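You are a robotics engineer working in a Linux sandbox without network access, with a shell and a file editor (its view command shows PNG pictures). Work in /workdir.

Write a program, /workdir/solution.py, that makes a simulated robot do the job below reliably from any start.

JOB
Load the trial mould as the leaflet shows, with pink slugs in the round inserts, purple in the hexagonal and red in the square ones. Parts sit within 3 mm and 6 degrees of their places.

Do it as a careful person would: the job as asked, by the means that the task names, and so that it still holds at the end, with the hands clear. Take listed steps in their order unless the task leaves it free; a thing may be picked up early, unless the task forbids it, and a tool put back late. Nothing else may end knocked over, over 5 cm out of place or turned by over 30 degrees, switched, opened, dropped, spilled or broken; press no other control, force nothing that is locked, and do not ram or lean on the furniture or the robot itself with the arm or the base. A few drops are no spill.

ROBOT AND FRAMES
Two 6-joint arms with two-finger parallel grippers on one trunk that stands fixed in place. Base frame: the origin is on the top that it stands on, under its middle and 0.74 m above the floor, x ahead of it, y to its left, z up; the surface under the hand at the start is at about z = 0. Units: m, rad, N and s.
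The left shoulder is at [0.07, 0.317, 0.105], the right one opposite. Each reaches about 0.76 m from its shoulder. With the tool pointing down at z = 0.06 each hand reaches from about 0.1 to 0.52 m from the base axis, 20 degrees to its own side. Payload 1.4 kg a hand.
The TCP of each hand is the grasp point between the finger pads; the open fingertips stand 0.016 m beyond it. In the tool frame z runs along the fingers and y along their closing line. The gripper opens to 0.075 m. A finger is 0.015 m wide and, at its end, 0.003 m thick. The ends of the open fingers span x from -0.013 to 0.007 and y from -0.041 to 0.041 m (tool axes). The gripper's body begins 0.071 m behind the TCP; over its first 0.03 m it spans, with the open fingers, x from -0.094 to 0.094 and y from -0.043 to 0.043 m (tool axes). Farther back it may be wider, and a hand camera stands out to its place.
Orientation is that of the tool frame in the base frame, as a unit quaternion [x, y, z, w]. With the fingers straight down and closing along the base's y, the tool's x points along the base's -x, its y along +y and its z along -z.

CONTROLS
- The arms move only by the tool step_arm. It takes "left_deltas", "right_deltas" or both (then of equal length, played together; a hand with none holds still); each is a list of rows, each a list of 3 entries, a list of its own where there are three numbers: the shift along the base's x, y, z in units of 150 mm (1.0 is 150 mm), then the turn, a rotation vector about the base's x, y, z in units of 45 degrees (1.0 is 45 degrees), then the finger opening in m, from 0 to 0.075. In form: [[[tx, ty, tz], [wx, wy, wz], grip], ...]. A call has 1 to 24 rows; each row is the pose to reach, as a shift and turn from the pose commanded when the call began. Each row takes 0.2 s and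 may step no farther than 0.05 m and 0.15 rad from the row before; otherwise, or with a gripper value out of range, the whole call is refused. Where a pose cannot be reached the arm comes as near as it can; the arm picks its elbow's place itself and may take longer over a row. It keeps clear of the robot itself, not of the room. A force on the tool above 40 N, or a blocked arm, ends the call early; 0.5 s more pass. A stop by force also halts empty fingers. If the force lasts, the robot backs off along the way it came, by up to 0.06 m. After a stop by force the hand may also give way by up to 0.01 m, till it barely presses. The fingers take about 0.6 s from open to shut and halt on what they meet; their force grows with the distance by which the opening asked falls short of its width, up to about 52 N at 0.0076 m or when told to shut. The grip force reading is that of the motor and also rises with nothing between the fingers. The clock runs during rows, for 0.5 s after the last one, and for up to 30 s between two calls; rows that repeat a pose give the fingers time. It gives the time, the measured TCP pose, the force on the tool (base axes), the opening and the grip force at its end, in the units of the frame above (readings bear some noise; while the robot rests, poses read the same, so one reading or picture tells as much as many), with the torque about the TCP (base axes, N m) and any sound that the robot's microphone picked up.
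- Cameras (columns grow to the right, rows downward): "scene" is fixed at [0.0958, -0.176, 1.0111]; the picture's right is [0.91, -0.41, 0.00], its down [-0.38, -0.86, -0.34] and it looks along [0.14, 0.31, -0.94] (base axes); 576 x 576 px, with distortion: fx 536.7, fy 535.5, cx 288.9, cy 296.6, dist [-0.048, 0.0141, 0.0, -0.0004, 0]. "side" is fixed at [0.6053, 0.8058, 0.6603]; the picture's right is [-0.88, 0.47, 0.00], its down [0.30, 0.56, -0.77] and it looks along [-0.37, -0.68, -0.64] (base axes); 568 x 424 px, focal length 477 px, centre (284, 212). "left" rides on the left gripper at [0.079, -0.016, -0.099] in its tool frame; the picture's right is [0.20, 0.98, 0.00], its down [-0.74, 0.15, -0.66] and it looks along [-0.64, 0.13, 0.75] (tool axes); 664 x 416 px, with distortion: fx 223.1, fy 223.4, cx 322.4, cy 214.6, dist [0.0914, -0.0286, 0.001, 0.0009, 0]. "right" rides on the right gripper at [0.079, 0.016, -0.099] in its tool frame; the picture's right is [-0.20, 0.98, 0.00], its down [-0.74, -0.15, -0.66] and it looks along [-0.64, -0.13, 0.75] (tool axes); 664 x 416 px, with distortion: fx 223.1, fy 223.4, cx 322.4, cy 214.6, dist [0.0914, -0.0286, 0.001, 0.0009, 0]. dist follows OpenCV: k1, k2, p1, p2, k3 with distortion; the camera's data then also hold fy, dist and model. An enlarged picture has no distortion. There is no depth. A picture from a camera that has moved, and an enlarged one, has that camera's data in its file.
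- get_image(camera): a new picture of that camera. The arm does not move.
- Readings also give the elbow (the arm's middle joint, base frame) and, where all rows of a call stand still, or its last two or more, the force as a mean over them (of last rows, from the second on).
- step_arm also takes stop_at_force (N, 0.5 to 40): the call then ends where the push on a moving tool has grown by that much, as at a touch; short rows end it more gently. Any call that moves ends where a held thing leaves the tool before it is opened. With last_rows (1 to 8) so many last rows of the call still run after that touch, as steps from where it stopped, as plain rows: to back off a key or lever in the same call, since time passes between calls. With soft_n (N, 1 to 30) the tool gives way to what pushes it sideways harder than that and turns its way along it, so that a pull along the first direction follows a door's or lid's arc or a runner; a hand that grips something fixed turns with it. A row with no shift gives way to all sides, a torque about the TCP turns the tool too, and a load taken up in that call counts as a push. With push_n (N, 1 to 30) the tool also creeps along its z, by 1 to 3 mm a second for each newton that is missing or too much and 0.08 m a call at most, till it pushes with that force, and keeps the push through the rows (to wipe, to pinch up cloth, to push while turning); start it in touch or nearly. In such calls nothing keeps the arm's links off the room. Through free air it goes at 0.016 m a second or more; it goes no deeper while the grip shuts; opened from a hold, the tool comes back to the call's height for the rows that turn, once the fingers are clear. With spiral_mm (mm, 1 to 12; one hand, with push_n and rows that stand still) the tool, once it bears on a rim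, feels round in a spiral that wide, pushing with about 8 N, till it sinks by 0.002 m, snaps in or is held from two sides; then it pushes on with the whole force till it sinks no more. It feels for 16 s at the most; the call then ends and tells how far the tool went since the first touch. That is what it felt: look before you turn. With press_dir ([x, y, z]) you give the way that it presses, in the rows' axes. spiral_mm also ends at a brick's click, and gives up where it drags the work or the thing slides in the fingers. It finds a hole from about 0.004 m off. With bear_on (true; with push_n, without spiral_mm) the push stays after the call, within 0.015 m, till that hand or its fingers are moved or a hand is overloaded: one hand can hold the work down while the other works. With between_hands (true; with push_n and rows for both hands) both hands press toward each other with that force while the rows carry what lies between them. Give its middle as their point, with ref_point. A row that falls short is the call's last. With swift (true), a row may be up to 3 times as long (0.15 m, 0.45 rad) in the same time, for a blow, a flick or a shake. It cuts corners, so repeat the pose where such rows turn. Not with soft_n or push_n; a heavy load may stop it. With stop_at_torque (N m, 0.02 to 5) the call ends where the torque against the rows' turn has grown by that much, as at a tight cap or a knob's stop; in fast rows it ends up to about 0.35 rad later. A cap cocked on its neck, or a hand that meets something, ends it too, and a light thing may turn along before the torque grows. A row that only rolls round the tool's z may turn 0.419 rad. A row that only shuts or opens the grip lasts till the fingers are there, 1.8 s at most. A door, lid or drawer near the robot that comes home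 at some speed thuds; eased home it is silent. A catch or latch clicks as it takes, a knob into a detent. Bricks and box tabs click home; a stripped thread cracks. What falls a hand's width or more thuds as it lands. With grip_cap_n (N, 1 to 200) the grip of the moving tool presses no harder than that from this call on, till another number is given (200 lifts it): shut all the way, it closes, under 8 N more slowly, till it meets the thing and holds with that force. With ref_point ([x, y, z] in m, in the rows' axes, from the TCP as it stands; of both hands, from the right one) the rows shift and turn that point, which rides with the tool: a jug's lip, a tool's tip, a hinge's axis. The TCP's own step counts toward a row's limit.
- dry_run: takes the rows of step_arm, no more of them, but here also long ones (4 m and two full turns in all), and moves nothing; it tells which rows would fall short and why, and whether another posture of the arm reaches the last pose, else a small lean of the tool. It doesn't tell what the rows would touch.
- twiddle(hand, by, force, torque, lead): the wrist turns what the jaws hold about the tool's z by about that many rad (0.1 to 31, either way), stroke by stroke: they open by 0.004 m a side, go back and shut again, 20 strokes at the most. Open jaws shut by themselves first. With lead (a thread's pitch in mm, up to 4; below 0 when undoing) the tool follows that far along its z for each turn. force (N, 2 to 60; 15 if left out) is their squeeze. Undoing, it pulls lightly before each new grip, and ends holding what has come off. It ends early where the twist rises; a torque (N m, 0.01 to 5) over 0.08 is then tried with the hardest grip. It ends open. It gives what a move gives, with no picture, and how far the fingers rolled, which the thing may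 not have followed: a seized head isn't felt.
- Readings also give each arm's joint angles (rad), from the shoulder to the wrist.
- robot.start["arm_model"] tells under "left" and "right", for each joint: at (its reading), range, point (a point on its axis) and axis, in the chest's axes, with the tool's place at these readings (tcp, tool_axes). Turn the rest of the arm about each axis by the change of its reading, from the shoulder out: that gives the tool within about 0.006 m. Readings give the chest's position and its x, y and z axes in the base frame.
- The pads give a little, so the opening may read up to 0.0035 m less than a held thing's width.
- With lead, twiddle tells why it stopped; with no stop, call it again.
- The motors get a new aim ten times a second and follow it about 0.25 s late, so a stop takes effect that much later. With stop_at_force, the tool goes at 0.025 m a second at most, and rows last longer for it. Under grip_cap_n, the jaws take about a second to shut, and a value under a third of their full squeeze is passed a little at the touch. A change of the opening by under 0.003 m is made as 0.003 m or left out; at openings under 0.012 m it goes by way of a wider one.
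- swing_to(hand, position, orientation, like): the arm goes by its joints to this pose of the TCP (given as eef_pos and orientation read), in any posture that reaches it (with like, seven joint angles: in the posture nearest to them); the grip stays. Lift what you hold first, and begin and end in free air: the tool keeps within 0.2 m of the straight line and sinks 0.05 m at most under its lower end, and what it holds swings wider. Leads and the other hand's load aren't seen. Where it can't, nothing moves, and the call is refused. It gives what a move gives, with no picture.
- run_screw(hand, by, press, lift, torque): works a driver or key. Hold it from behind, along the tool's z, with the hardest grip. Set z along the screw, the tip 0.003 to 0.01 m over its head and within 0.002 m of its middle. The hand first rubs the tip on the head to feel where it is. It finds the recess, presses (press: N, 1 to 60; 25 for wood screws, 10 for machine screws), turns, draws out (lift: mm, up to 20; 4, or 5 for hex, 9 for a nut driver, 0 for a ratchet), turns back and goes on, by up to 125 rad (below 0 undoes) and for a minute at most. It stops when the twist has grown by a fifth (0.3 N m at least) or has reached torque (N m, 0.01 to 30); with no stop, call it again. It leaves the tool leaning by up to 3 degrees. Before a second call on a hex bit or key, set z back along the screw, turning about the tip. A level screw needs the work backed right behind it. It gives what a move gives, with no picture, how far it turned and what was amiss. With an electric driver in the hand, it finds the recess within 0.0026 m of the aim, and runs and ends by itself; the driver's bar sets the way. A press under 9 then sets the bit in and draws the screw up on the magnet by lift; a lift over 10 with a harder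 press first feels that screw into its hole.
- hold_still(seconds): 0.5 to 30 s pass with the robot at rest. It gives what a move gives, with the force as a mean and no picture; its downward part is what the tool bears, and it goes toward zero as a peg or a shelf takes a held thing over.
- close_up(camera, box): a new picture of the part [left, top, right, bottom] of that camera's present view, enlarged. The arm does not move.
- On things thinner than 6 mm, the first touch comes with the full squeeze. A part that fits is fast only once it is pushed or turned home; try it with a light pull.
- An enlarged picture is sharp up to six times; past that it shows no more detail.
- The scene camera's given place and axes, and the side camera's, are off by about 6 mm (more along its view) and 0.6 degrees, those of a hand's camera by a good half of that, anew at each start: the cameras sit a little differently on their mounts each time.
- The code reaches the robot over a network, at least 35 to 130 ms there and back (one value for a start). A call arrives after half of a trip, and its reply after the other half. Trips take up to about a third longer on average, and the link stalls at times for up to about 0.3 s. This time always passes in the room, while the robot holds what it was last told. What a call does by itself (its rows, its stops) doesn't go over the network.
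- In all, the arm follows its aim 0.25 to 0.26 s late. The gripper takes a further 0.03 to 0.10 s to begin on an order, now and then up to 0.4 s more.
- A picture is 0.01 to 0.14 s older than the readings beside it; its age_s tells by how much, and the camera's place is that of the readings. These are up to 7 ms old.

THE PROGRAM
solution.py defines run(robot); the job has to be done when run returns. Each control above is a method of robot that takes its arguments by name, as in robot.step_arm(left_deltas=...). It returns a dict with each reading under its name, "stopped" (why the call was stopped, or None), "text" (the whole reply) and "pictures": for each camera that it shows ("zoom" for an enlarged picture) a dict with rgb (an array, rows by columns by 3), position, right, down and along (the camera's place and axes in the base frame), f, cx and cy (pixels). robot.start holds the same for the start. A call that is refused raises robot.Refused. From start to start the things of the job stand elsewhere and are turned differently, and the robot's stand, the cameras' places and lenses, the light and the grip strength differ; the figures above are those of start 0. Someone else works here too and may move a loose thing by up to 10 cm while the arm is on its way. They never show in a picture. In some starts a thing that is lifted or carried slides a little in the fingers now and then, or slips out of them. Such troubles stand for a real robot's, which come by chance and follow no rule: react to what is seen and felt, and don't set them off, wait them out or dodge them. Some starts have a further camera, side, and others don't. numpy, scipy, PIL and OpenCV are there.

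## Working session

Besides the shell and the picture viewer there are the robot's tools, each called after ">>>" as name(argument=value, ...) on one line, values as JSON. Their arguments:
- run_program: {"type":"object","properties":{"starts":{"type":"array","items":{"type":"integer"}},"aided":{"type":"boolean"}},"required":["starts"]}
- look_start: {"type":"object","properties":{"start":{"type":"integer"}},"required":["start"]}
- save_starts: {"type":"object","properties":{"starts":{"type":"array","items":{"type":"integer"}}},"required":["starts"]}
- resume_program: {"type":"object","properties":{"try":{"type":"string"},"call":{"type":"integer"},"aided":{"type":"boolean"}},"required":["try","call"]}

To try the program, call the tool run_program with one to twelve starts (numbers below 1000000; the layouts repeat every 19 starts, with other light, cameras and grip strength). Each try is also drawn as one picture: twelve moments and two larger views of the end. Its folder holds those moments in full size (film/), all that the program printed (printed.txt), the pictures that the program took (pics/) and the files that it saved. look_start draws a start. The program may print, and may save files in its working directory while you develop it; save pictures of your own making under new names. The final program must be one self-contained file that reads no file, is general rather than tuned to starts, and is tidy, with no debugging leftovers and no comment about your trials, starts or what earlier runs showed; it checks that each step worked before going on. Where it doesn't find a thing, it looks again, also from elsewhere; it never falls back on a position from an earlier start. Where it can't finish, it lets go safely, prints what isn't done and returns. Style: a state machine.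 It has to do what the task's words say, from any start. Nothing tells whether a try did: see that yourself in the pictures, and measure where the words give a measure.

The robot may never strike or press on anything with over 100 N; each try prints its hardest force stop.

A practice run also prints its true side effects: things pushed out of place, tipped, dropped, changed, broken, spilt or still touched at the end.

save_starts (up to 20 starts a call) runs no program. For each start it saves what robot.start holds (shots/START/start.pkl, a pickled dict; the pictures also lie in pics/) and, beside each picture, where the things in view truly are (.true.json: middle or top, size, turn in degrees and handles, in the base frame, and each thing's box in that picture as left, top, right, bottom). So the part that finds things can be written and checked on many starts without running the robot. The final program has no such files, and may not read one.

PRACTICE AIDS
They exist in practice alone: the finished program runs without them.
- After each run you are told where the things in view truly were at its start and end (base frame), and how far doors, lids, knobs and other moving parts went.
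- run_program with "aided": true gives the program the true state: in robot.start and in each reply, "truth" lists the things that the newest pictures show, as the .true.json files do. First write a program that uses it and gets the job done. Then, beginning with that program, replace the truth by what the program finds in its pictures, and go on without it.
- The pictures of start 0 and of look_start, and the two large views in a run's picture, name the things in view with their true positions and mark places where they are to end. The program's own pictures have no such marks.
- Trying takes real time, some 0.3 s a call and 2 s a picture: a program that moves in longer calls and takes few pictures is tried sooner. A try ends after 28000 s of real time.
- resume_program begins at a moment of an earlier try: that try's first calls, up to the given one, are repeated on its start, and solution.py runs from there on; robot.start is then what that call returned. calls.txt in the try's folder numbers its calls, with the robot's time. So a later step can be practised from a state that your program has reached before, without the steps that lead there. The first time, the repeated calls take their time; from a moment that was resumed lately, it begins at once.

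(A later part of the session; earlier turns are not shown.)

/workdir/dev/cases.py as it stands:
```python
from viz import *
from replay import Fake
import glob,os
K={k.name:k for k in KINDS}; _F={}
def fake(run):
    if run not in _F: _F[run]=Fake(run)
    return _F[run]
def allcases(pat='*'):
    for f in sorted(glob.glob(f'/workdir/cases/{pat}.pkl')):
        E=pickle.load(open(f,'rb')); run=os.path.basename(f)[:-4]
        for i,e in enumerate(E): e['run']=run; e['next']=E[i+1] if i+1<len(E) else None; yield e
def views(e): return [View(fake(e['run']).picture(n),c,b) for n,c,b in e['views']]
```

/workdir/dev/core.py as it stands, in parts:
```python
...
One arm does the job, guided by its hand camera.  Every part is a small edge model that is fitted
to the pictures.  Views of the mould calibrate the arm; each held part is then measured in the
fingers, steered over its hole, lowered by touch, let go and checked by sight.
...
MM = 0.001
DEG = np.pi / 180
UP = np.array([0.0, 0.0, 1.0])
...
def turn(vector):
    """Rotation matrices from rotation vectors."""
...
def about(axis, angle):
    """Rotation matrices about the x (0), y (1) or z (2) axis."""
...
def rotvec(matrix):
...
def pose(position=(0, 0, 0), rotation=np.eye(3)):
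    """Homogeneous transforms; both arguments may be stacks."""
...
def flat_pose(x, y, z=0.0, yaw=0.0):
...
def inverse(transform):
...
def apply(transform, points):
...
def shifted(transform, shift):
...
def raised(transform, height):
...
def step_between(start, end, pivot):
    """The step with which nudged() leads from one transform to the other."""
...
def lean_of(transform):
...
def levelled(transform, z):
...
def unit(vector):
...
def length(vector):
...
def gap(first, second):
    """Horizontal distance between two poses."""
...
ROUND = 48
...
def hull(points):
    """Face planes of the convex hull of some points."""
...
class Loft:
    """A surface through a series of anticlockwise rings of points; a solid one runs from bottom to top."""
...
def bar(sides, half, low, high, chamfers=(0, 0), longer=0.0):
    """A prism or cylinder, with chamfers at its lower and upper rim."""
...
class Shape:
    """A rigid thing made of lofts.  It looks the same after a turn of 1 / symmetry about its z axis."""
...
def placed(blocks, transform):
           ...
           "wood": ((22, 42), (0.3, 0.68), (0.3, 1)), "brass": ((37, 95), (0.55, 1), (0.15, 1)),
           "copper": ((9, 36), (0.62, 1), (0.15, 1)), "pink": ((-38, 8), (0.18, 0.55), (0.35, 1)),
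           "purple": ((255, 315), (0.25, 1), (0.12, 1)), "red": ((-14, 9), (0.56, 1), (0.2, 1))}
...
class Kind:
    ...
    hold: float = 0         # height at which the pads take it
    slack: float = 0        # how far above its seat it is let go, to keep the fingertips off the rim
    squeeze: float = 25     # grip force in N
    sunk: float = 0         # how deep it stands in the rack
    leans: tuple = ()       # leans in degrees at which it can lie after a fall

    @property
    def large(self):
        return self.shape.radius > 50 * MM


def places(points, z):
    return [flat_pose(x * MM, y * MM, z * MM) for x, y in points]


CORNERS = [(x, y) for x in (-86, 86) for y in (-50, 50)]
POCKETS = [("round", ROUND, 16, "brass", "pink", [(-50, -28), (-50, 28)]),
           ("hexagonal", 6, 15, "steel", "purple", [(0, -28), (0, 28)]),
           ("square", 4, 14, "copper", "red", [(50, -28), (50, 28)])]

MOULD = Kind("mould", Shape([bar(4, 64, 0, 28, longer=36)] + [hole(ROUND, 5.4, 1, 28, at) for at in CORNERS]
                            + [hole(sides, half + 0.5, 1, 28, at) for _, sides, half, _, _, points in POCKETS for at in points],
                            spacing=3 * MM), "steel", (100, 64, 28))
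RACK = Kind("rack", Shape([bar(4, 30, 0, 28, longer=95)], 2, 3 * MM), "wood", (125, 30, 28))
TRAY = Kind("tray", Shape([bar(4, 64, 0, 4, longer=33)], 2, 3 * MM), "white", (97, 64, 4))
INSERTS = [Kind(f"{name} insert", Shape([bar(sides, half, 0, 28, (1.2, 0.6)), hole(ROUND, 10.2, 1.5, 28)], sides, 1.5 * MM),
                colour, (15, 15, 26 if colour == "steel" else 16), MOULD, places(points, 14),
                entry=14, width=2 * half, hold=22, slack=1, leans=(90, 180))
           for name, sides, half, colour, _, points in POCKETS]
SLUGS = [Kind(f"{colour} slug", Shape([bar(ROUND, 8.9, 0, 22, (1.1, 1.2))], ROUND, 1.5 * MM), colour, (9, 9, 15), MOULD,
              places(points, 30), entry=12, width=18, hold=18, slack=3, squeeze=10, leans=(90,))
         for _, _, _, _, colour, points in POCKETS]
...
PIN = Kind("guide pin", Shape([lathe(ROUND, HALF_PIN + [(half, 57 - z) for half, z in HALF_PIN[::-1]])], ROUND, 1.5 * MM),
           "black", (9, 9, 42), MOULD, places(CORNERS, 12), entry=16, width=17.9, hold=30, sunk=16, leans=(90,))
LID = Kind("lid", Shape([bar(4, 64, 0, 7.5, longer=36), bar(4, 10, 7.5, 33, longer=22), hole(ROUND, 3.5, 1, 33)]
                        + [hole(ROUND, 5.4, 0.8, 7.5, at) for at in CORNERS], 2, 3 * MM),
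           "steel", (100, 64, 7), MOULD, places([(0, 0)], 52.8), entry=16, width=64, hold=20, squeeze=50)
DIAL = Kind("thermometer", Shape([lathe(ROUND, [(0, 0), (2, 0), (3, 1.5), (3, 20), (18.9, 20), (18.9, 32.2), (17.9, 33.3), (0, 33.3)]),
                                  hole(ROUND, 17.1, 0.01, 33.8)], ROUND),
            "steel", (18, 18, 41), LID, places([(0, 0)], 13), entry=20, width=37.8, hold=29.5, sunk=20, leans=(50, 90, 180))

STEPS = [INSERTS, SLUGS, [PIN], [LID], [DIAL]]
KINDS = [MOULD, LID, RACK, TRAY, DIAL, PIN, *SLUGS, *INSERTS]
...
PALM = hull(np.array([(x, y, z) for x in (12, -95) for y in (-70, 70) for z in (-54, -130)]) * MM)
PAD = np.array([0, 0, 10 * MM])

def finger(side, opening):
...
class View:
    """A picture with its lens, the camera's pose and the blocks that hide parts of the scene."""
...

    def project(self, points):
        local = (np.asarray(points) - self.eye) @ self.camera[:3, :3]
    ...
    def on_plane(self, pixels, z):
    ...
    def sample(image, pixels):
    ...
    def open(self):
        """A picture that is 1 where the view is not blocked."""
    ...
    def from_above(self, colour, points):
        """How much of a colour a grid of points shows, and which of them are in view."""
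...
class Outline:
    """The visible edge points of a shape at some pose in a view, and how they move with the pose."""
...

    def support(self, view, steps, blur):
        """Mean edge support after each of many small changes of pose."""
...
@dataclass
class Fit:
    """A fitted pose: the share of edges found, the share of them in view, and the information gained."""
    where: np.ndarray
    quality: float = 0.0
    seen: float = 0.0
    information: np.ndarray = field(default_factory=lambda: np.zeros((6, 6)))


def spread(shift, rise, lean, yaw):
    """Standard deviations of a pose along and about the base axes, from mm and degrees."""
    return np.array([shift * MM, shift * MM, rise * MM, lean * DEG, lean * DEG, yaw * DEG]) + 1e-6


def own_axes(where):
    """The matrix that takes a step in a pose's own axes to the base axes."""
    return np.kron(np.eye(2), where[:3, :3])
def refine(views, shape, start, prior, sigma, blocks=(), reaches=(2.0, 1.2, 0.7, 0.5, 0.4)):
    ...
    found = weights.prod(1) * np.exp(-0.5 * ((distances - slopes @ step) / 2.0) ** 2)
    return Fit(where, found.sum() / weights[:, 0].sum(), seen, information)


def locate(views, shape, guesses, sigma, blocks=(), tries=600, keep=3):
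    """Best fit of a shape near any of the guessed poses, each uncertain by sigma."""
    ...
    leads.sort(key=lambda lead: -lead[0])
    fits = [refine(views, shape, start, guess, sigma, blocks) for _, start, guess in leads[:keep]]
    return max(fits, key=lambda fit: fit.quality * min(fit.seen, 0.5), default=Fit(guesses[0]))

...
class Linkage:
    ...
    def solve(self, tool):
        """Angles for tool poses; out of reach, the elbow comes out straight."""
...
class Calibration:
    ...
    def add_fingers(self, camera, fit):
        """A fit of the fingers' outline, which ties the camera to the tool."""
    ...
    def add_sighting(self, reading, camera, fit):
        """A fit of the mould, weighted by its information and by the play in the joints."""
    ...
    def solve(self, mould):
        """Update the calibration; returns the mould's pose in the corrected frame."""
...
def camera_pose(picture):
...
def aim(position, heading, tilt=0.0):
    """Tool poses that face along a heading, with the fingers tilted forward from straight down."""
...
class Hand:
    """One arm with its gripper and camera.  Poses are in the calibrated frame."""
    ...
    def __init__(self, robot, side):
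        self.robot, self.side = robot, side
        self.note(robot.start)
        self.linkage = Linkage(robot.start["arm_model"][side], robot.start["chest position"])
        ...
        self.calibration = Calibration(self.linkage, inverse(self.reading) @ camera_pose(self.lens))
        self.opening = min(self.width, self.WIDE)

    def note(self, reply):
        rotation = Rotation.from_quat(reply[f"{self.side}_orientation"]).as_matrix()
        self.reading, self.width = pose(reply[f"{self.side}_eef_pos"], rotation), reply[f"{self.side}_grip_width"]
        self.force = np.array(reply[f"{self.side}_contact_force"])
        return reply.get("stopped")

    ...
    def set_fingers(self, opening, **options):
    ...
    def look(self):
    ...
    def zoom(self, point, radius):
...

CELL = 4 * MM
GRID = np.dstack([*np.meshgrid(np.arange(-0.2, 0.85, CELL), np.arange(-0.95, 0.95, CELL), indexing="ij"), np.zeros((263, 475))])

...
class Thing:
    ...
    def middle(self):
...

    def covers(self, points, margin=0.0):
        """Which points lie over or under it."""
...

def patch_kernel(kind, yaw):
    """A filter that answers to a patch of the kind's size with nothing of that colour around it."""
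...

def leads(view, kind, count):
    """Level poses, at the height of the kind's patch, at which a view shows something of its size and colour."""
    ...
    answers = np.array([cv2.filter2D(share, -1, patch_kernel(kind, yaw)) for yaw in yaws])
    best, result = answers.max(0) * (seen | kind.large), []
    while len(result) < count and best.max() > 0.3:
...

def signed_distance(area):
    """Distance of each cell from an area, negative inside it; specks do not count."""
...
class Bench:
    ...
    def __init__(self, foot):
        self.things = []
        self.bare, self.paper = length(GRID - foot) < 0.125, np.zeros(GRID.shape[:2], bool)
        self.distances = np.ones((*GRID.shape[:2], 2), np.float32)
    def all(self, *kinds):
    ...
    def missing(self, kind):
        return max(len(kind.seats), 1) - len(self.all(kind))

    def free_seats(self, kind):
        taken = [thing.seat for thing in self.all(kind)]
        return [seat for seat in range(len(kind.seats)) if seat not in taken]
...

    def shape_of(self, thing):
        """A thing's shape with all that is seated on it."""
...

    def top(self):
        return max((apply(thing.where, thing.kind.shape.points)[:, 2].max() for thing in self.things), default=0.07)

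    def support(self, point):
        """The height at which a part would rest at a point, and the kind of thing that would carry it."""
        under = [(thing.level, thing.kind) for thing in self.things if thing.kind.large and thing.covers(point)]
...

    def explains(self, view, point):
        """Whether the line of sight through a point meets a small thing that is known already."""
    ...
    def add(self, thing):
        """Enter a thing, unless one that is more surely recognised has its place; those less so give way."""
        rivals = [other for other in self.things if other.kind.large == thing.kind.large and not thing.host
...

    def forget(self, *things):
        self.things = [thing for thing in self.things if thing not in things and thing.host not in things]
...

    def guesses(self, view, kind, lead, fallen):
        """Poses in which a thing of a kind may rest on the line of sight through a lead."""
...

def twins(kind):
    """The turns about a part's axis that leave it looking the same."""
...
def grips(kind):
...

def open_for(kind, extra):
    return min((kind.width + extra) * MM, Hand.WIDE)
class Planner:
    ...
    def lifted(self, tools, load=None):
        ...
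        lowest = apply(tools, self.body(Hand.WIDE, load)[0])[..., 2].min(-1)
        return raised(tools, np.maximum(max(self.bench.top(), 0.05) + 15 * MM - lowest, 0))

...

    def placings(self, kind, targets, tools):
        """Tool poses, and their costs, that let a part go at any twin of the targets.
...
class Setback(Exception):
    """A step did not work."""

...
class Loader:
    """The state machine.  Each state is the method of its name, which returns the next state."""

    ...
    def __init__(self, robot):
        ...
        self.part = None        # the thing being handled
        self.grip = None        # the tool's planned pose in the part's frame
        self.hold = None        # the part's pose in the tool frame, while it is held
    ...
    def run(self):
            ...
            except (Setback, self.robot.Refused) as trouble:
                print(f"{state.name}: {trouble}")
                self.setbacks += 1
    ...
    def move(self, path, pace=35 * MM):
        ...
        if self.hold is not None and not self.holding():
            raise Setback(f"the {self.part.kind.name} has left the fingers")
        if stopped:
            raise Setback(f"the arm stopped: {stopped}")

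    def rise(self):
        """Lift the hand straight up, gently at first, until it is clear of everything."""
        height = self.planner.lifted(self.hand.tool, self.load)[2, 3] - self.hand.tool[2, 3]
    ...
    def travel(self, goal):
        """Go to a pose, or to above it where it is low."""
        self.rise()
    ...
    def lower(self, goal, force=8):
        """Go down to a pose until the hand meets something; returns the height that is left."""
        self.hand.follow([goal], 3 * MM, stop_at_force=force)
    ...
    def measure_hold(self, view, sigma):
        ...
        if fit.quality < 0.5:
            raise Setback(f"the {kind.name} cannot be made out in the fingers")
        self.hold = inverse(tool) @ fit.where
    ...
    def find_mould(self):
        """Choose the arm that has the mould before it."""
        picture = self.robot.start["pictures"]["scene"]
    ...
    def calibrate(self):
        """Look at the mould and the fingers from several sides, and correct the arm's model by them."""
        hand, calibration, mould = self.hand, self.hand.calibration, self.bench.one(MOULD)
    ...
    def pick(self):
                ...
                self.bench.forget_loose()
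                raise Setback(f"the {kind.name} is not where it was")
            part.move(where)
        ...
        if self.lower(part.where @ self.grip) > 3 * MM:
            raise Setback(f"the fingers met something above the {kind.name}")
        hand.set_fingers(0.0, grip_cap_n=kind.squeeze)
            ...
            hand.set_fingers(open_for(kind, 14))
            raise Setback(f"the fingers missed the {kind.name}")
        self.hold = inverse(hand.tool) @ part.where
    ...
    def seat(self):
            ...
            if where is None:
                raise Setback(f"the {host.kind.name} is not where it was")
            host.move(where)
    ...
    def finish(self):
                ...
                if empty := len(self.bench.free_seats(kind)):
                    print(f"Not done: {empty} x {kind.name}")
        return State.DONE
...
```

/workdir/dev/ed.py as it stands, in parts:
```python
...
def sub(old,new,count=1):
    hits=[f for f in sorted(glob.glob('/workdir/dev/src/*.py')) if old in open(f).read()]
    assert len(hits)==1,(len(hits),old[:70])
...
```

```bash
cd /workdir/dev; cat > held4.py <<'E'
from held import *
H=held('pink slug')+held('red slug')+[h for h in held('purple slug') if h[0]['q']>.85]
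H2=[]
for e,v,t in H:
    e=dict(e); y=e['where'][:3,:3].T@e['tool'][:3,1]; e['where']=e['where']@flat_pose(0,0,0,np.arctan2(y[1],y[0])); H2.append((e,v,t))
print([e['width'] for e,v,t in H])
for s in [(1,1,1),(.99,1,1),(.98,1,1),(.97,1,1),(.98,1.01,1),(.97,1.015,1),(.97,1.01,1.01),(.95,1.02,1),(.99,.99,1)]:
    sh=Shape([Loft(bar(ROUND,9,0,22,(1.2,1.2)).rings*s)],ROUND,1.5*MM); R=score(sh,H2); print(s,np.round(np.median(R,0),3).tolist(),R.std(0))
E
python held4.py
```

```text
[0.0166, 0.0168, 0.0168, 0.0167, 0.0169, 0.017, 0.0169, 0.0168, 0.0168, 0.0171, 0.0167, 0.0171, 0.0166, 0.0166, 0.0171, 0.0168, 0.0168, 0.0168, 0.0171, 0.0167]
(1, 1, 1) [0.926, 0.626, 0.055, -0.691, 0.909] [0.42 0.41 0.47 0.44 0.02]
(0.99, 1, 1) [0.626, 0.477, 0.038, -0.424, 0.93] [0.42 0.43 0.47 0.42 0.02]
(0.98, 1, 1) [0.305, 0.304, 0.027, -0.144, 0.941] [0.43 0.43 0.47 0.42 0.03]
(0.97, 1, 1) [-0.032, 0.13, 0.016, 0.112, 0.933] [0.42 0.42 0.47 0.41 0.03]
(0.98, 1.01, 1) [0.99, 0.716, 0.026, -0.659, 0.938] [0.44 0.43 0.47 0.45 0.03]
(0.97, 1.015, 1) [1.003, 0.766, 0.004, -0.685, 0.902] [0.44 0.42 0.47 0.45 0.04]
(0.97, 1.01, 1.01) [1.062, 0.785, -0.005, -0.762, 0.9] [0.42 0.42 0.47 0.43 0.03]
(0.95, 1.02, 1) [1.114, 0.753, -0.098, -0.818, 0.799] [0.45 0.46 0.47 0.42 0.03]
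(0.99, 0.99, 1) [-0.068, 0.049, 0.044, 0.106, 0.92] [0.4  0.42 0.47 0.4  0.02]
```

```bash
cd /workdir/dev; cat > /tmp/e4.py <<'E'
import sys; sys.path.insert(0,'/workdir/dev')
from ed import *
# parts
sub('"copper": ((9, 36), (0.62, 1), (0.15, 1))','"copper": ((9, 44), (0.53, 1), (0.15, 1))')
between('    slack: float = 0 ','def places(','''    slack: float = 0        # how far above its seat it is let go, to keep the fingertips off the rim
    squeeze: float = 25     # grip force in N
    give: float = 0         # the share by which that force narrows it
    sunk: float = 0         # how deep it stands in the rack; such a part cannot stand by itself
    leans: tuple = ()       # leans in degrees at which it can lie after a fall
    other_holds: tuple = ()  # further heights at which it can be taken then
    reversible: bool = False  # whether its two ends are alike

    @property
    def large(self):
        return self.shape.radius > 50 * MM

    @cached_property
    def pinched(self):
        """Its shape between the fingers."""
        if not self.give:
            return self.shape
        return Shape([Loft(loft.rings * (1 - self.give, 1, 1)) for loft in self.shape.lofts], self.shape.symmetry, 1.5 * MM)

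    @cached_property
    def twins(self):
        """The moves that leave it looking the same."""
        count = min(self.shape.symmetry, 24)
        turns = pose(rotation=about(2, np.arange(count) * 2 * np.pi / count))
        if self.reversible:
            return np.vstack([turns, turns @ pose(2 * self.shape.middle, about(0, np.pi))])
        return turns


''')
sub('entry=14, width=2 * half, hold=22, slack=1, leans=(90, 180))','entry=14, width=2 * half, hold=22, slack=1, leans=(90, 180), other_holds=(14, 7))')
sub('bar(ROUND, 8.9, 0, 22, (1.1, 1.2))','bar(ROUND, 9, 0, 22, (1.2, 1.2))')
sub('slack=3, squeeze=10, leans=(90,))','slack=3, squeeze=14, give=0.035,\n              leans=(90,), other_holds=(13,), reversible=True)')
sub('width=17.9, hold=30, sunk=16, leans=(90,))','width=17.9, hold=30, sunk=16,\n           leans=(90,), other_holds=(36,), reversible=True)')
sub('places([(0, 0)], 52.8)','places([(0, 0)], 53)')
sub('hold=29.5, sunk=20, leans=(50, 90, 180))','hold=29.5, sunk=20,\n            leans=(50, 90, 180), other_holds=(26,))')
sub('PAD = np.array([0, 0, 10 * MM])','PAD, TIP = np.array([0, 0, 10 * MM]), np.array([0, 0, 12.5 * MM])')
# view
sub('''    def project(self, points):''','''    def behind(self, blocks):
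        """The same view with more things in the way."""
        return View(self.picture, self.camera, self.blocks + blocks)

    def project(self, points):''')
between('class Fit:','def spread(','''class Fit:
    """A fitted pose: the share of edges found, the share and length of those in view, and the information gained."""
    where: np.ndarray
    quality: float = 0.0
    seen: float = 0.0
    extent: float = 0.0
    information: np.ndarray = field(default_factory=lambda: np.zeros((6, 6)))

    @property
    def merit(self):
        """The length of edge that is found beyond what chance would give."""
        return (self.quality - 0.3) * self.extent


''')
sub('return Fit(where, found.sum() / weights[:, 0].sum(), seen, information)','return Fit(where, found.sum() / weights[:, 0].sum(), seen, weights[:, 0].sum(), information)')
sub('blocks=(), tries=600, keep=3):','blocks=(), tries=600):')
sub('in leads[:keep]]','in leads[:3 + len(leads) // 8]]')
sub('key=lambda fit: fit.quality * min(fit.seen, 0.5)','key=lambda fit: fit.merit')
sub('self.note(','self.read(',0)
sub('def note(self, reply)','def read(self, reply)')
sub('''        self.force = np.array(reply[f"{self.side}_contact_force"])\n''','')
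# bench
between('def leads(view','def signed_distance(','''def leads(view, kind, count, level=None, contrast=False):
    """Level poses at which a view shows something of a kind's size and colour.

    With contrast, only what is lighter or darker than its surroundings counts."""
    points = GRID + (level or kind.patch[2] * MM) * UP
    share, seen = view.from_above(kind.colour, points)
    if contrast:
        value = view.sample(view.rgb.max(2), view.project(points))
        share = share * (cv2.absdiff(value, cv2.medianBlur(value, 19)) > 12)
    share = np.where(seen, share, 0.4).astype(np.float32)
    yaws = np.arange(0, 180, 6) * DEG if kind.large else [0.0]
    answers = np.array([cv2.filter2D(share, -1, patch_kernel(kind, yaw)) for yaw in yaws])
    best, result = answers.max(0) * (seen | kind.large) * (length(points - view.eye) < view.reach), []
    while len(result) < count and best.max() > 0.3:
        i, j = np.unravel_index(best.argmax(), best.shape)
        result.append(flat_pose(*points[i, j], yaws[answers[:, i, j].argmax()]))
        best[length(points - points[i, j]) < (kind.patch[0] + 16) * MM] = 0
    return result


def attitudes(kind, leans):
    """Rotations that lean a small part's axis by each of some angles, in all directions and with all spins."""
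    return np.array([about(2, heading * DEG) @ about(1, lean * DEG) @ about(2, spin * DEG)
                     for lean in leans if lean <= 90 or not kind.reversible
                     for heading in np.arange(0, 360, 20 / max(np.sin(lean * DEG), 0.05))
                     for spin in np.arange(0, 360 / kind.shape.symmetry, 30 if lean % 180 else 15)])


def track(views, kind, shape, where, sigma, blocks, sure=0.72):
    """A thing's fit near its last pose or, if that is not sure, after it has slid or tipped."""
    fit = locate(views, shape, [where], sigma, blocks)
    if fit.quality > sure:
        return fit
    if kind.large:
        rotations = np.array([where[:3, :3] @ turn((x * DEG, y * DEG, 0)) for x in range(-21, 22, 7) for y in (-5, 0, 5)])
    else:
        rotations = attitudes(kind, ANY_LEAN)
    guesses = pose(apply(where, kind.shape.middle), rotations) @ pose(-kind.shape.middle)
    other = locate(views, shape, guesses, spread(6, 6, *((2.5, 3) if kind.large else (9, 9))), blocks)
    other.where = max(other.where @ kind.twins, key=lambda twin: np.trace(twin[:3, :3].T @ where[:3, :3]))
    return other if other.merit > 1.1 * fit.merit else fit


''')
sub('.max(0) * (seen | kind.large) * (length(points - view.eye) < view.reach), []','.max(0) * (seen | kind.large), []')
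sub('CELL = 4 * MM\n','ANY_LEAN = range(0, 181, 30)\nCELL = 4 * MM\n')
between('    def top(self):','    def support(self','''    def top(self):
        """The height above which the way is free."""
        return max([0.07] + [apply(thing.where, thing.kind.shape.points)[:, 2].max() for thing in self.things]) + 18 * MM

''')
between('    def explains(self','    def forget(self','''    def explains(self, view, point, colour=None):
        """Whether the line of sight through a point meets a known small thing, of any colour or of one."""
        sight = unit(point - view.eye)
        return any(length(np.cross(thing.middle - view.eye, sight)) < thing.kind.shape.radius + 8 * MM
                   for thing in self.things if not thing.kind.large and colour in (None, thing.kind.colour))

    def add(self, thing):
        """Enter a thing, unless one that is more surely recognised has its place; those less so give way."""
        def clashes(other):
            if thing.kind.large and other.kind.large:
                return abs(other.middle[2] - thing.middle[2]) < 15 * MM and other.covers(thing.middle)
            return thing.kind.large == other.kind.large and length(other.middle - thing.middle) < 10 * MM

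        def rank(other):
            return other.host is None, KINDS.index(other.kind)

        rivals = [other for other in self.things if clashes(other)]
        if all(rank(thing) < rank(other) for other in rivals):
            self.forget(*rivals)
            self.things.append(thing)
            self.bare |= thing.covers(GRID, 12 * MM)

''')
s=open('/workdir/dev/src/h_bench.py').read(); i=s.index('    def guesses(self')
open('/workdir/dev/src/h_bench.py','w').write(s[:i]+'''    def free_spots(self, count):
        """Places on the bench top, in easy reach, with the most room around them."""
        points = GRID[::3, ::3].reshape(-1, 3)
        points = points[(length(points - self.foot) > 0.17) & (length(points - self.foot) < 0.33) & (points[:, 0] > 0.12)]
        room = np.min([self.room_from_others(points), *(thing.distance(points) for thing in self.things)], 0)
        worth, spots = np.minimum(room, 0.12) - 0.1 * np.abs(length(points - self.foot) - 0.23), []
        while len(spots) < count and (not spots or worth.max() > 35 * MM):
            spots.append(points[worth.argmax()])
            worth[length(points - spots[-1]) < 60 * MM] = 0
        return np.array(spots)

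    def guesses(self, view, kind, lead, leans):
        """Poses in which a small part may rest, at one of some leans, on the line of sight through a lead."""
        pixel, shape, result = view.project(lead[:3, 3]), kind.shape, []
        for level in sorted({0.0, *(thing.level for thing in self.things if thing.kind.large)}):
            for rotation in attitudes(kind, leans):
                sunk = kind.sunk * MM * (rotation[2, 2] > 0.99)
                height = level - sunk - ((shape.points - shape.middle) @ rotation[2]).min()
                point = view.on_plane(pixel, kind.patch[2] * MM if len(leans) == 1 else height + sunk / 2)[0]
                face, under = self.support(point)
                if abs(face - level) < MM and (under is RACK or not sunk):
                    result.append(pose((*point[:2], height), rotation) @ pose(-shape.middle))
        return result


''')
between('    def covers(self','def patch_kernel','''    def distance(self, points):
        """How far points lie beside it, as seen from above."""
        sides = hull(apply(self.where, self.kind.shape.points)[:, :2])
        return (points[..., :2] @ sides[:, :2].T + sides[:, 2]).max(-1)

    def covers(self, points, margin=0.0):
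        return self.distance(points) < margin


''')
sub('''        self.things = []
        self.bare,''','''        self.foot, self.things = foot, []
        self.bare,''')
sub('''    @property
    def level(self):''','''    @property
    def fallen(self):
        return lean_of(self.where) > 10 * DEG

    @property
    def level(self):''')
# planner
between('def twins(kind):','def open_for(','''def grips(kind, fallen):
    """Tool poses in a part's frame with the pads on either side of its axis; a lying hexagon offers only its corners."""
    holds = (kind.hold, *kind.other_holds) if fallen else (kind.hold,)
    spins = (90, 120) if fallen and kind.shape.symmetry == 6 else (90,)
    return np.vstack([aim((0, 0, hold * MM), spin * DEG, TILTS) for hold in holds for spin in spins]) @ pose(-(TIP if fallen else PAD))


''')
sub('np.maximum(max(self.bench.top(), 0.05) + 15 * MM - lowest, 0)','np.maximum(self.bench.top() - lowest, 0)')
s=open('/workdir/dev/src/i_plan.py').read(); i=s.index('    def placings(self')
open('/workdir/dev/src/i_plan.py','w').write(s[:i]+'''    def visit_cost(self, tools, opening, parts):
        """The cost of tool poses at some poses of a part, and of lifting that part from there."""
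        cost = self.cost(tools, opening)
        valid = np.isfinite(cost)
        climb = np.broadcast_to(np.maximum(self.bench.top() - parts[..., 2, 3], 0), cost.shape)
        cost[valid] += 0.5 * np.minimum(self.strain(raised(tools[valid], climb[valid])), 6)
        return cost

    def seatings(self, kind, options):
        """For each grip, the tool poses at which a part is let go in a free seat, and their costs."""
        seats = np.array([self.bench.seat_pose(kind, seat) for seat in self.bench.free_seats(kind)])
        targets = (raised(seats, kind.slack * MM)[:, None] @ kind.twins).reshape(-1, 4, 4)
        goals = targets @ options[:, None]
        return goals, self.visit_cost(goals, open_for(kind, 8), targets)

    def restings(self, kind, options):
        """For each grip, tool poses at which a part is set down on the bench, and their costs; upright is best."""
        tools = np.vstack([aim(spot, self.hand.azimuth(spot) + swivel * DEG, np.arange(-40, 51, 5) * DEG)
                           for spot in self.bench.free_spots(4) for swivel in (-90, -45, 0, 45, 90)])
        parts = tools @ inverse(options)[:, None]
        climb = 2 * MM - apply(parts, kind.shape.points[::3])[..., 2].min(-1)
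        goals, parts, lean = raised(tools, climb), raised(parts, climb), np.arccos(np.clip(parts[..., 2, 2], -1, 1))
        ends = [(np.pi / 2, 4)] if kind.sunk else [(0, 0), (np.pi / 2, 4), (np.pi, 0 if kind.reversible else 8)]
        cost = np.min([price + 8 * (lean - rest) ** 2 for rest, price in ends], 0)
        hopeful = cost < cost.min() + 6
        cost[hopeful] += self.visit_cost(goals[hopeful], open_for(kind, 14), parts[hopeful])
        return goals, np.where(hopeful, cost, np.inf)

    def grip(self, thing, placings):
        """The best twin of a thing and grip on it that also serve for one of some placings, or None."""
        kind, options = thing.kind, grips(thing.kind, thing.fallen)
        tools = thing.where @ kind.twins @ options[:, None]
        cost = self.visit_cost(tools, open_for(kind, 14), thing.where)
        usable = np.isfinite(cost).any(1)
        if not usable.any():
            return None
        options, tools = options[usable], tools[usable]
        tilts = np.arctan2(options[:, 1, 2], -options[:, 2, 2])
        cost = cost[usable] + (placings(kind, options)[1].min(1) + 0.5 * np.minimum((tilts - 10 * DEG) ** 2, 1))[:, None]
        for _ in range(12):
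            option, twin = np.unravel_index(cost.argmin(), cost.shape)
            if np.isinf(cost[option, twin]):
                break
            if self.feasible(tools[option, twin]):
                return kind.twins[twin], options[option]
            cost[length(tools[..., :3, :3] - tools[option, twin, :3, :3]).max(-1) < 0.1] = np.inf
        return None

    def place(self, kind, hold, placings):
        """The best of some placings for a held part, as a tool pose, or None."""
        (goals,), (cost,) = placings(kind, inverse(hold)[None])
        load = apply(hold, kind.shape.points[::7])
        return next((goals[k] for k in cost.argsort()[:12] if np.isfinite(cost[k]) and self.feasible(goals[k], load)), None)


''')
E
python /tmp/e4.py; cp src/j_loader.py /tmp/j_old.py; cat > src/j_loader.py <<'E'
# ---------------------------------------------------------------------------- the job

class Setback(Exception):
    """A step did not work."""


class State(Enum):
    FIND_MOULD = auto()
    CALIBRATE = auto()
    SURVEY = auto()
    CHOOSE = auto()
    PICK = auto()
    CARRY = auto()
    ALIGN = auto()
    INSERT = auto()
    SET_DOWN = auto()
    CHECK = auto()
    RECOVER = auto()
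    REVIEW = auto()
    GIVE_UP = auto()
    FINISH = auto()
    DONE = auto()


class Loader:
    """The state machine.  Each state is the method of its name, which returns the next state."""

    PATIENCE = 14       # setbacks in a row
    SEARCHES = 5        # surveys in a row
    # Views of the mould for the calibration: height, swivel and tilt.
    CALIBRATION_VIEWS = [(0.15, 0, 0), (0.12, 50, 0), (0.11, 80, 20), (0.11, 0, 0), (0.12, -50, 0), (0.11, -80, 20), (0.11, 0, 10)]
    # Views of the mould for a review: how much farther out, azimuth and swivel.
    REVIEW_VIEWS = [(0, 0, 0), (0, 0, 45), (0, 0, -45), (0.1, 0, 0), (0.08, 25, 0), (0.08, -25, 0), (-0.06, 25, 0), (-0.06, -25, 0)]
    # Views of the bench: radius, azimuth and tilt; and how these change from one survey to the next.
    SURVEY_VIEWS = [(0.145, 0, 0), (0.145, -30, 0), (0.145, -60, 0), (0.3, -50, 18), (0.3, -17, 18), (0.3, 17, 18),
                    (0.3, 50, 18), (0.145, 60, 0), (0.145, 30, 0)]
    SURVEY_SHIFTS = [(0, 0, 0), (0.05, 14, 0), (0, -14, 0), (0.08, -7, 5), (0, 20, 0)]

    def __init__(self, robot):
        self.robot = robot
        self.hand = self.bench = self.planner = None
        self.part = None        # the thing being handled
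        self.grip = None        # the tool's planned pose in the part's frame
        self.hold = None        # the part's pose in the tool frame, while it is held
        self.target = None      # the part as it will be once it is seated
        self.setbacks = self.searches = self.stalls = 0
        self.charted = self.reviewed = False

    def run(self):
        state = State.FIND_MOULD
        while state is not State.DONE:
            closing = state in (State.GIVE_UP, State.FINISH)
            try:
                state = getattr(self, state.name.lower())()
            except (Setback, self.robot.Refused) as trouble:
                print(f"{state.name}: {trouble}")
                self.setbacks += 1
                state = {State.GIVE_UP: State.FINISH, State.FINISH: State.DONE}.get(state, State.RECOVER)
            if self.setbacks > self.PATIENCE and not closing:
                state = State.GIVE_UP

    @property
    def step(self):
        """The kinds of the first step that is not complete."""
        return next((step for step in STEPS if any(self.bench.free_seats(kind) for kind in step)), [])

    # ------------------------------------------------------------------------ moving

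    @property
    def load(self):
        return None if self.hold is None else apply(self.hold, self.part.kind.shape.points[::7])

    def holding(self):
        return abs(self.hand.width - self.part.kind.width * MM) < 6 * MM

    def follow(self, path, pace, **options):
        stopped = self.hand.follow(path, pace, **options)
        if self.hold is not None and not self.holding():
            raise Setback(f"the {self.part.kind.name} has left the fingers")
        return stopped

    def move(self, path, pace=35 * MM, **options):
        if stopped := self.follow(path, pace, **options):
            raise Setback(f"the arm stopped: {stopped}")

    def rise(self):
        """Lift the hand straight up, gently at first, until it is clear of everything."""
        height = self.planner.lifted(self.hand.tool, self.load)[2, 3] - self.hand.tool[2, 3]
        if height > 5 * MM:
            self.move(raised(self.hand.tool, np.array([*(step for step in np.array([5, 12, 22]) * MM if step < height), height])), 22 * MM)

    def travel(self, goal):
        """Go to a pose, or to above it where it is low."""
        self.rise()
        self.move(self.planner.route(self.hand.tool, goal, self.load)[1:])

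    def miss(self, goal):
        """How far the fingertips and the load are from where a tool pose would have them; height counts less."""
        points = np.vstack([PAD] if self.hold is None else [PAD, self.load])
        error = apply(goal, points) - apply(self.hand.tool, points)
        return length(error * (1, 1, 0.3)).max()

    def approach(self, goal, tolerance):
        """Steer to a pose close over something; returns whether the hand was near it already."""
        if self.miss(goal) > 3 * tolerance:
            self.move([goal], 5 * MM, stop_at_force=25)
            return False
        for _ in range(3):
            if self.miss(goal) > tolerance:
                self.move([goal], 5 * MM)
        return True

    def lower(self, goal, force=8):
        """Go down to a pose until the hand meets something; returns the height that is left."""
        for _ in range(3):
            stopped = self.follow([goal], 3 * MM, stop_at_force=force)
            left = self.hand.tool[2, 3] - goal[2, 3]
            if stopped or left < 2 * MM:
                break
        return left

    def release(self, extra):
        self.hand.set_fingers(min(self.hand.width + extra * MM, Hand.WIDE))
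        self.hold = None
        self.rise()

    def put_down(self):
        """Set the held part on a free spot, as upright as the arm allows."""
        goal = self.planner.place(self.part.kind, self.hold, self.planner.restings)
        if goal is None:
            raise Setback(f"there is no place to set the {self.part.kind.name} down")
        self.travel(goal)
        self.approach(raised(goal, 14 * MM), 3 * MM)
        self.lower(raised(goal, -8 * MM), 7)
        self.part = Thing(self.part.kind, self.hand.tool @ self.hold)
        self.release(14)

    # ------------------------------------------------------------------------ looking

    def held_blocks(self):
        return [] if self.hold is None else placed(self.part.kind.shape.blocks, self.hand.tool @ self.hold)

    def blocks(self, but=None):
        return self.bench.blocks(but) + self.held_blocks()

    def close_view(self, kind, where):
        if kind.large:
            return self.hand.look()
        return self.hand.zoom(apply(where, kind.shape.middle), kind.shape.height / 2 + 20 * MM)

    def sight(self, thing, views, sigma):
        """A large thing's pose in some views if it is about where it was, else None."""
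        fit = locate(views, self.bench.shape_of(thing), [thing.where], sigma, self.blocks(thing))
        note("sight", thing.kind.name, fit, thing.where, 0)
        return fit if fit.quality > 0.5 and fit.seen > 0.05 else None

    def recognise(self, view, kind, guesses, sigma, bar=0.6, known=None):
        """The pose of a thing that is near one of some guesses, or None."""
        fit = locate([view], self.bench.shape_of(known) if known else kind.shape, guesses, sigma, self.blocks(known))
        share = view.share(kind.colour, kind.shape, fit.where)
        note("recognise", kind.name, fit, None, share)
        return fit.where if fit.quality > bar and fit.seen > (0.55 if kind.large else 0.45) and share > 0.3 else None

    def spot(self, view, kind, sigma, level=None, height=0.0, known=None):
        """The pose of a large thing anywhere in a view, or None."""
        for lead in leads(view, kind, 3, level):
            if length(lead[:3, 3] - view.eye) < 0.5:
                guesses = [levelled(lead, height) @ flat_pose(0, 0, 0, (half + yaw) * DEG)
                           for half in range(0, 360 // kind.shape.symmetry, 180) for yaw in (-4, 0, 4)]
                where = self.recognise(view, kind, guesses, sigma, known=known)
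                if where is not None:
                    return where
        return None

    def find_large(self, view, kind, depth):
        """Look for a large thing on the bench top and, in a deeper search, on top of others."""
        for height in (0.0, 0.025, 0.05, 0.07) if depth == 2 else (0.0,):
            sigma = spread(8, 10, 4, 3) if depth == 2 else spread(6, 1.5, 0.7, 2)
            where = self.spot(view, kind, sigma, height + kind.patch[2] * MM, height)
            if where is not None:
                self.bench.add(Thing(kind, where))
            if not self.bench.missing(kind):
                break

    def find_small(self, view, kind, depth):
        """Look for parts that stand (depth 0), that may have fallen (1) or that may lean in any way (2)."""
        bench, leans = self.bench, ((0,), (0, *kind.leans), ANY_LEAN)[depth]
        sigma = spread(7, 7, 9, 9) if depth == 2 else spread(6, 2, 0.7, 7)
        found = leads(view, kind, 8)
        if depth and kind.colour == "steel":
            found += leads(view, kind, 6, contrast=True)
        for lead in found:
            point = lead[:3, 3]
            if (not bench.missing(kind) or length(point - view.eye) > 0.5 or not 0.07 < length(point - bench.foot) < 0.68
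                    or bench.explains(view, point, kind.colour if depth else None)):
                continue
            if guesses := bench.guesses(view, kind, lead, leans):
                close = self.hand.zoom(point, kind.shape.height / 2 + 25 * MM)
                where = self.recognise(close, kind, guesses, sigma, (0.6, 0.65, 0.68)[depth])
                if where is not None:
                    bench.add(Thing(kind, where))

    def measure_hold(self, view):
        kind, tool = self.part.kind, self.hand.tool
        fit = track([view], kind, kind.pinched, tool @ self.hold, spread(2, 2, 3, 3), self.bench.blocks(), 0.6 if kind.large else 0.72)
        note("hold", kind.name, fit, tool @ self.hold, 0)
        if fit.quality < 0.5:
            raise Setback(f"the {kind.name} cannot be made out in the fingers")
        self.hold = inverse(tool) @ fit.where

    def learn(self, view, rough=False):
        """Add a view of the mould to the calibration."""
        mould, calibration = self.bench.one(MOULD), self.hand.calibration
        guesses = [mould.where @ flat_pose(0, 0, 0, yaw * DEG) for yaw in ((-6, 0, 6) if rough else (0,))]
        fit = locate([view], MOULD.shape, guesses, spread(15, 6, 4, 3) if rough else spread(4, 3, 1, 1), tries=2000)
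        note("learn", "mould", fit, mould.where, 0)
        if fit.quality > 0.55 and fit.seen > 0.5:
            calibration.add_sighting(self.hand.reading, view.camera, fit)
            mould.move(calibration.solve(mould.where))

    @staticmethod
    def sits(part, fit):
        """Whether a fit shows a part home in its seat."""
        error = apply(fit.where, part.kind.shape.middle) - part.middle
        return length(error[:2]) < 4 * MM and abs(error[2]) < 3 * MM and fit.where[:3, 2] @ part.where[:3, 2] > np.cos(5 * DEG)

    def inspect(self, view, part):
        """Whether a part is in its seat, as seen from here; None if that cannot be told."""
        kind, blocks = part.kind, self.blocks(part)
        outline = Outline(view, kind.shape, part.where, blocks)
        if outline.weights.sum() < 0.35 * outline.whole:
            return None
        close = view if kind.large else self.close_view(kind, part.where)
        fit = locate([close], kind.shape, [part.where], spread(1.5, 1.5, 2, 2), blocks)
        share = close.behind(blocks).share(kind.colour, kind.shape, fit.where)
        note("inspect", kind.name, fit, part.where, share)
        if fit.quality > 0.62 and share > 0.25:
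            return self.sits(part, fit)
        return None if fit.quality > 0.5 and share > 0.25 else False

    # ------------------------------------------------------------------------ states

    def find_mould(self):
        """Choose the arm that has the mould before it."""
        picture = self.robot.start["pictures"]["scene"]
        hints = leads(View(picture, camera_pose(picture)), MOULD, 1)
        for side in ("left", "right") if hints and hints[0][1, 3] > 0 else ("right", "left"):
            self.hand = Hand(self.robot, side)
            self.bench = Bench(self.hand.linkage.foot)
            self.planner = Planner(self.hand, self.bench)
            self.move([raised(self.hand.tool, max(0.16 - self.hand.tool[2, 3], 0))])
            for radius, azimuth in ((0.145, 0), (0.145, 25), (0.145, -25), (0.22, 0)):
                self.travel(self.hand.station(radius, azimuth * DEG, 0.16))
                where = self.spot(self.hand.look(), MOULD, spread(10, 8, 4, 3))
                if where is not None:
                    self.bench.add(Thing(MOULD, levelled(where, 0)))
                    return State.CALIBRATE
        raise Setback("the mould is not to be seen")

    def calibrate(self):
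        """Look at the mould and the fingers from several sides, and correct the arm's model by them."""
        hand, calibration = self.hand, self.hand.calibration
        azimuth = hand.azimuth(self.bench.one(MOULD).middle)
        for height, swivel, tilt in self.CALIBRATION_VIEWS:
            self.travel(hand.station(0.21, azimuth, height, swivel * DEG, tilt * DEG))
            view = hand.look()
            fingers = locate([View(view.picture, view.camera, placed([PALM], hand.tool))],
                             Shape([finger(1, hand.width), finger(-1, hand.width)]), [hand.tool], spread(3.5, 3.5, 0.35, 0.35))
            if fingers.quality > 0.7:
                calibration.add_fingers(view.camera, fingers)
            self.learn(view, rough=len(calibration.sightings) < 3)
        if len(calibration.sightings) < 6:
            raise Setback("the views of the mould do not agree")
        return State.SURVEY

    def survey(self):
        """Look over the bench for all that is missing; each further search goes deeper."""
        hand, bench = self.hand, self.bench
        hand.opening = Hand.WIDE
        depth = min(self.searches + self.charted, 2)
        for radius, azimuth, tilt in np.add(self.SURVEY_VIEWS, self.SURVEY_SHIFTS[self.searches]):
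            station = hand.station(radius, azimuth * DEG, 0.16, 0, tilt * DEG)
            if self.searches and self.planner.cost(station[None], Hand.WIDE)[0] > 2:
                continue
            self.travel(station)
            view = hand.look()
            if not self.charted:
                self.learn(view)
                view = hand.view(view.picture)
            for kind in KINDS:
                if bench.missing(kind):
                    (self.find_large if kind.large else self.find_small)(view, kind, depth if kind in self.step else 0)
            bench.chart(view)
            if self.charted and not any(map(bench.missing, KINDS)):
                break
        self.searches += 1
        self.charted = True
        return State.CHOOSE

    def choose(self):
        """Take the next part of the present step: one that lies on the mould, or else the farthest."""
        bench, step, mould = self.bench, self.step, self.bench.one(MOULD)
        mould.move(levelled(mould.where, 0))
        if step in ([LID], []) and not self.reviewed:
            return State.REVIEW
        if not step:
            return State.FINISH
        if any(map(bench.missing, step)):
            return State.SURVEY if self.searches < self.SEARCHES else State.GIVE_UP
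        self.searches = self.stalls = 0
        loose = [thing for thing in bench.all(*step) if not thing.host]
        for self.part in sorted(loose, key=lambda thing: (not mould.covers(thing.middle), -length(thing.middle - bench.foot))):
            if self.plan_grip():
                return State.PICK
        bench.forget_loose()
        raise Setback("the fingers cannot get at any of the parts")

    def plan_grip(self):
        """Plan a grip that seats the part, or else one that sets it down in a better way."""
        for placings in (self.planner.seatings, self.planner.restings):
            if plan := self.planner.grip(self.part, placings):
                twin, self.grip = plan
                self.part.move(self.part.where @ twin)
                note("plan", placings.__name__, np.degrees(np.arccos(-self.grip[2, 2])), np.degrees(np.arccos(-(self.part.where @ self.grip)[2, 2])))
                return True
        return False

    def pick(self):
        """Steer the open fingers round the part by sight, close them and lift."""
        part, kind, hand = self.part, self.part.kind, self.hand
        hand.opening = open_for(kind, 14)
        self.travel(part.where @ self.grip)
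        for attempt in range(6):
            view = self.close_view(kind, part.where)
            sure = 1.0 if part.fallen and not attempt else 0.6 if kind.large else 0.72
            fit = track([view], kind, kind.shape, part.where, spread(4, 3, 1, 4), self.blocks(part), sure)
            share = view.share(kind.colour, kind.shape, fit.where)
            note("pick", kind.name, fit, part.where, share)
            if fit.quality < 0.55 or share < (0.5 if kind in SLUGS else 0.2):
                self.bench.forget_loose()
                raise Setback(f"the {kind.name} is not where it was")
            change = step_between(part.where, fit.where, kind.shape.middle)
            part.move(fit.where)
            if length(change[:3]) > 15 * MM or length(change[3:]) > 10 * DEG:
                if not self.plan_grip():
                    raise Setback(f"the fingers cannot get at the {kind.name}")
                self.travel(part.where @ self.grip)
                continue
            tool = part.where @ self.grip
            rise = apply(part.where, kind.shape.points)[:, 2].max() + 15 * MM - apply(tool, PAD)[2]
            if self.approach(raised(tool, rise), 1.2 * MM):
                break
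        else:
            raise Setback(f"the hand does not come to rest over the {kind.name}")
        if self.lower(tool) > 3 * MM and self.lower(tool, 11) > 3 * MM:
            raise Setback(f"the fingers met something above the {kind.name}")
        hand.set_fingers(0.0, grip_cap_n=kind.squeeze)
        note("grip", kind.name, hand.width)
        if not self.holding():
            raise Setback(f"the fingers missed the {kind.name}")
        self.hold = inverse(hand.tool) @ part.where
        self.bench.forget(part)
        self.rise()
        return State.CARRY

    def carry(self):
        """Measure the part in the fingers and take it over a free seat."""
        kind, bench = self.part.kind, self.bench
        self.measure_hold(self.close_view(kind, self.hand.tool @ self.hold))
        goal = self.planner.place(kind, self.hold, self.planner.seatings) if bench.free_seats(kind) else None
        if goal is None:
            return State.SET_DOWN
        host, where = bench.one(kind.host), raised(goal @ self.hold, -kind.slack * MM)
        seat = min(bench.free_seats(kind), key=lambda seat: gap(bench.seat_pose(kind, seat), where))
        self.target = Thing(kind, inverse(host.where) @ where, host, seat)
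        self.travel(goal)
        return State.ALIGN

    def goal(self):
        """The tool's pose with the part seated; after each stall, a little off it in a new direction."""
        aside = 1.1 * MM * np.sqrt(self.stalls) * about(2, 2.4 * self.stalls)[0]
        return shifted(self.target.where @ inverse(self.hold), aside)

    def align(self):
        """Steer the part over its seat, with both in the same picture."""
        kind, hand, host = self.part.kind, self.hand, self.target.host
        for _ in range(6):
            views = [hand.look()]
            if not kind.large:
                views.append(hand.zoom(apply(hand.tool @ self.hold, kind.shape.middle) - kind.shape.middle, 45 * MM))
            self.measure_hold(views[-1])
            fit = self.sight(host, views, spread(3, 1.5, 0.7, 1.5))
            if fit is None:
                raise Setback(f"the {host.kind.name} is not where it was")
            host.move(fit.where)
            hover = raised(self.goal(), (kind.entry + 5) * MM)
            note("miss", self.miss(hover) / MM)
            if np.isinf(self.planner.cost(raised(hover[None], -kind.entry * MM), hand.width)[0]):
                raise Setback(f"the {kind.name} has slid in the fingers")
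            if self.approach(hover, (1.2 if kind.large else 0.8) * MM):
                return State.INSERT
        raise Setback(f"the {kind.name} does not come to rest over its seat")

    def insert(self):
        """Lower the part by touch, and let go once it is well in."""
        kind = self.part.kind
        goal, way = raised(self.goal(), (kind.slack - 1) * MM), (kind.entry - kind.slack + 1) * MM
        left = self.lower(goal)
        note("left", left / MM, self.miss(raised(goal, left)) / MM)
        if left > 3 * MM and not kind.give:
            left = self.lower(raised(self.hand.tool, -left), 14)
            note("left2", left / MM)
        if left > way - 6 * MM:
            self.stalls += 1
            self.move([raised(self.hand.tool, way - left + 5 * MM)], 5 * MM)
            if self.stalls % 3 == 0:
                raise Setback(f"the {kind.name} does not go in")
            return State.ALIGN
        self.part = Thing(kind, kind.seats[self.target.seat], self.target.host, self.target.seat)
        self.release(9)
        return State.CHECK

    def set_down(self):
        """Put a part on the bench that cannot be seated the way it is held."""
        self.setbacks += 1
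        self.put_down()
        return State.CHECK

    def check(self):
        """See where the part has come to rest."""
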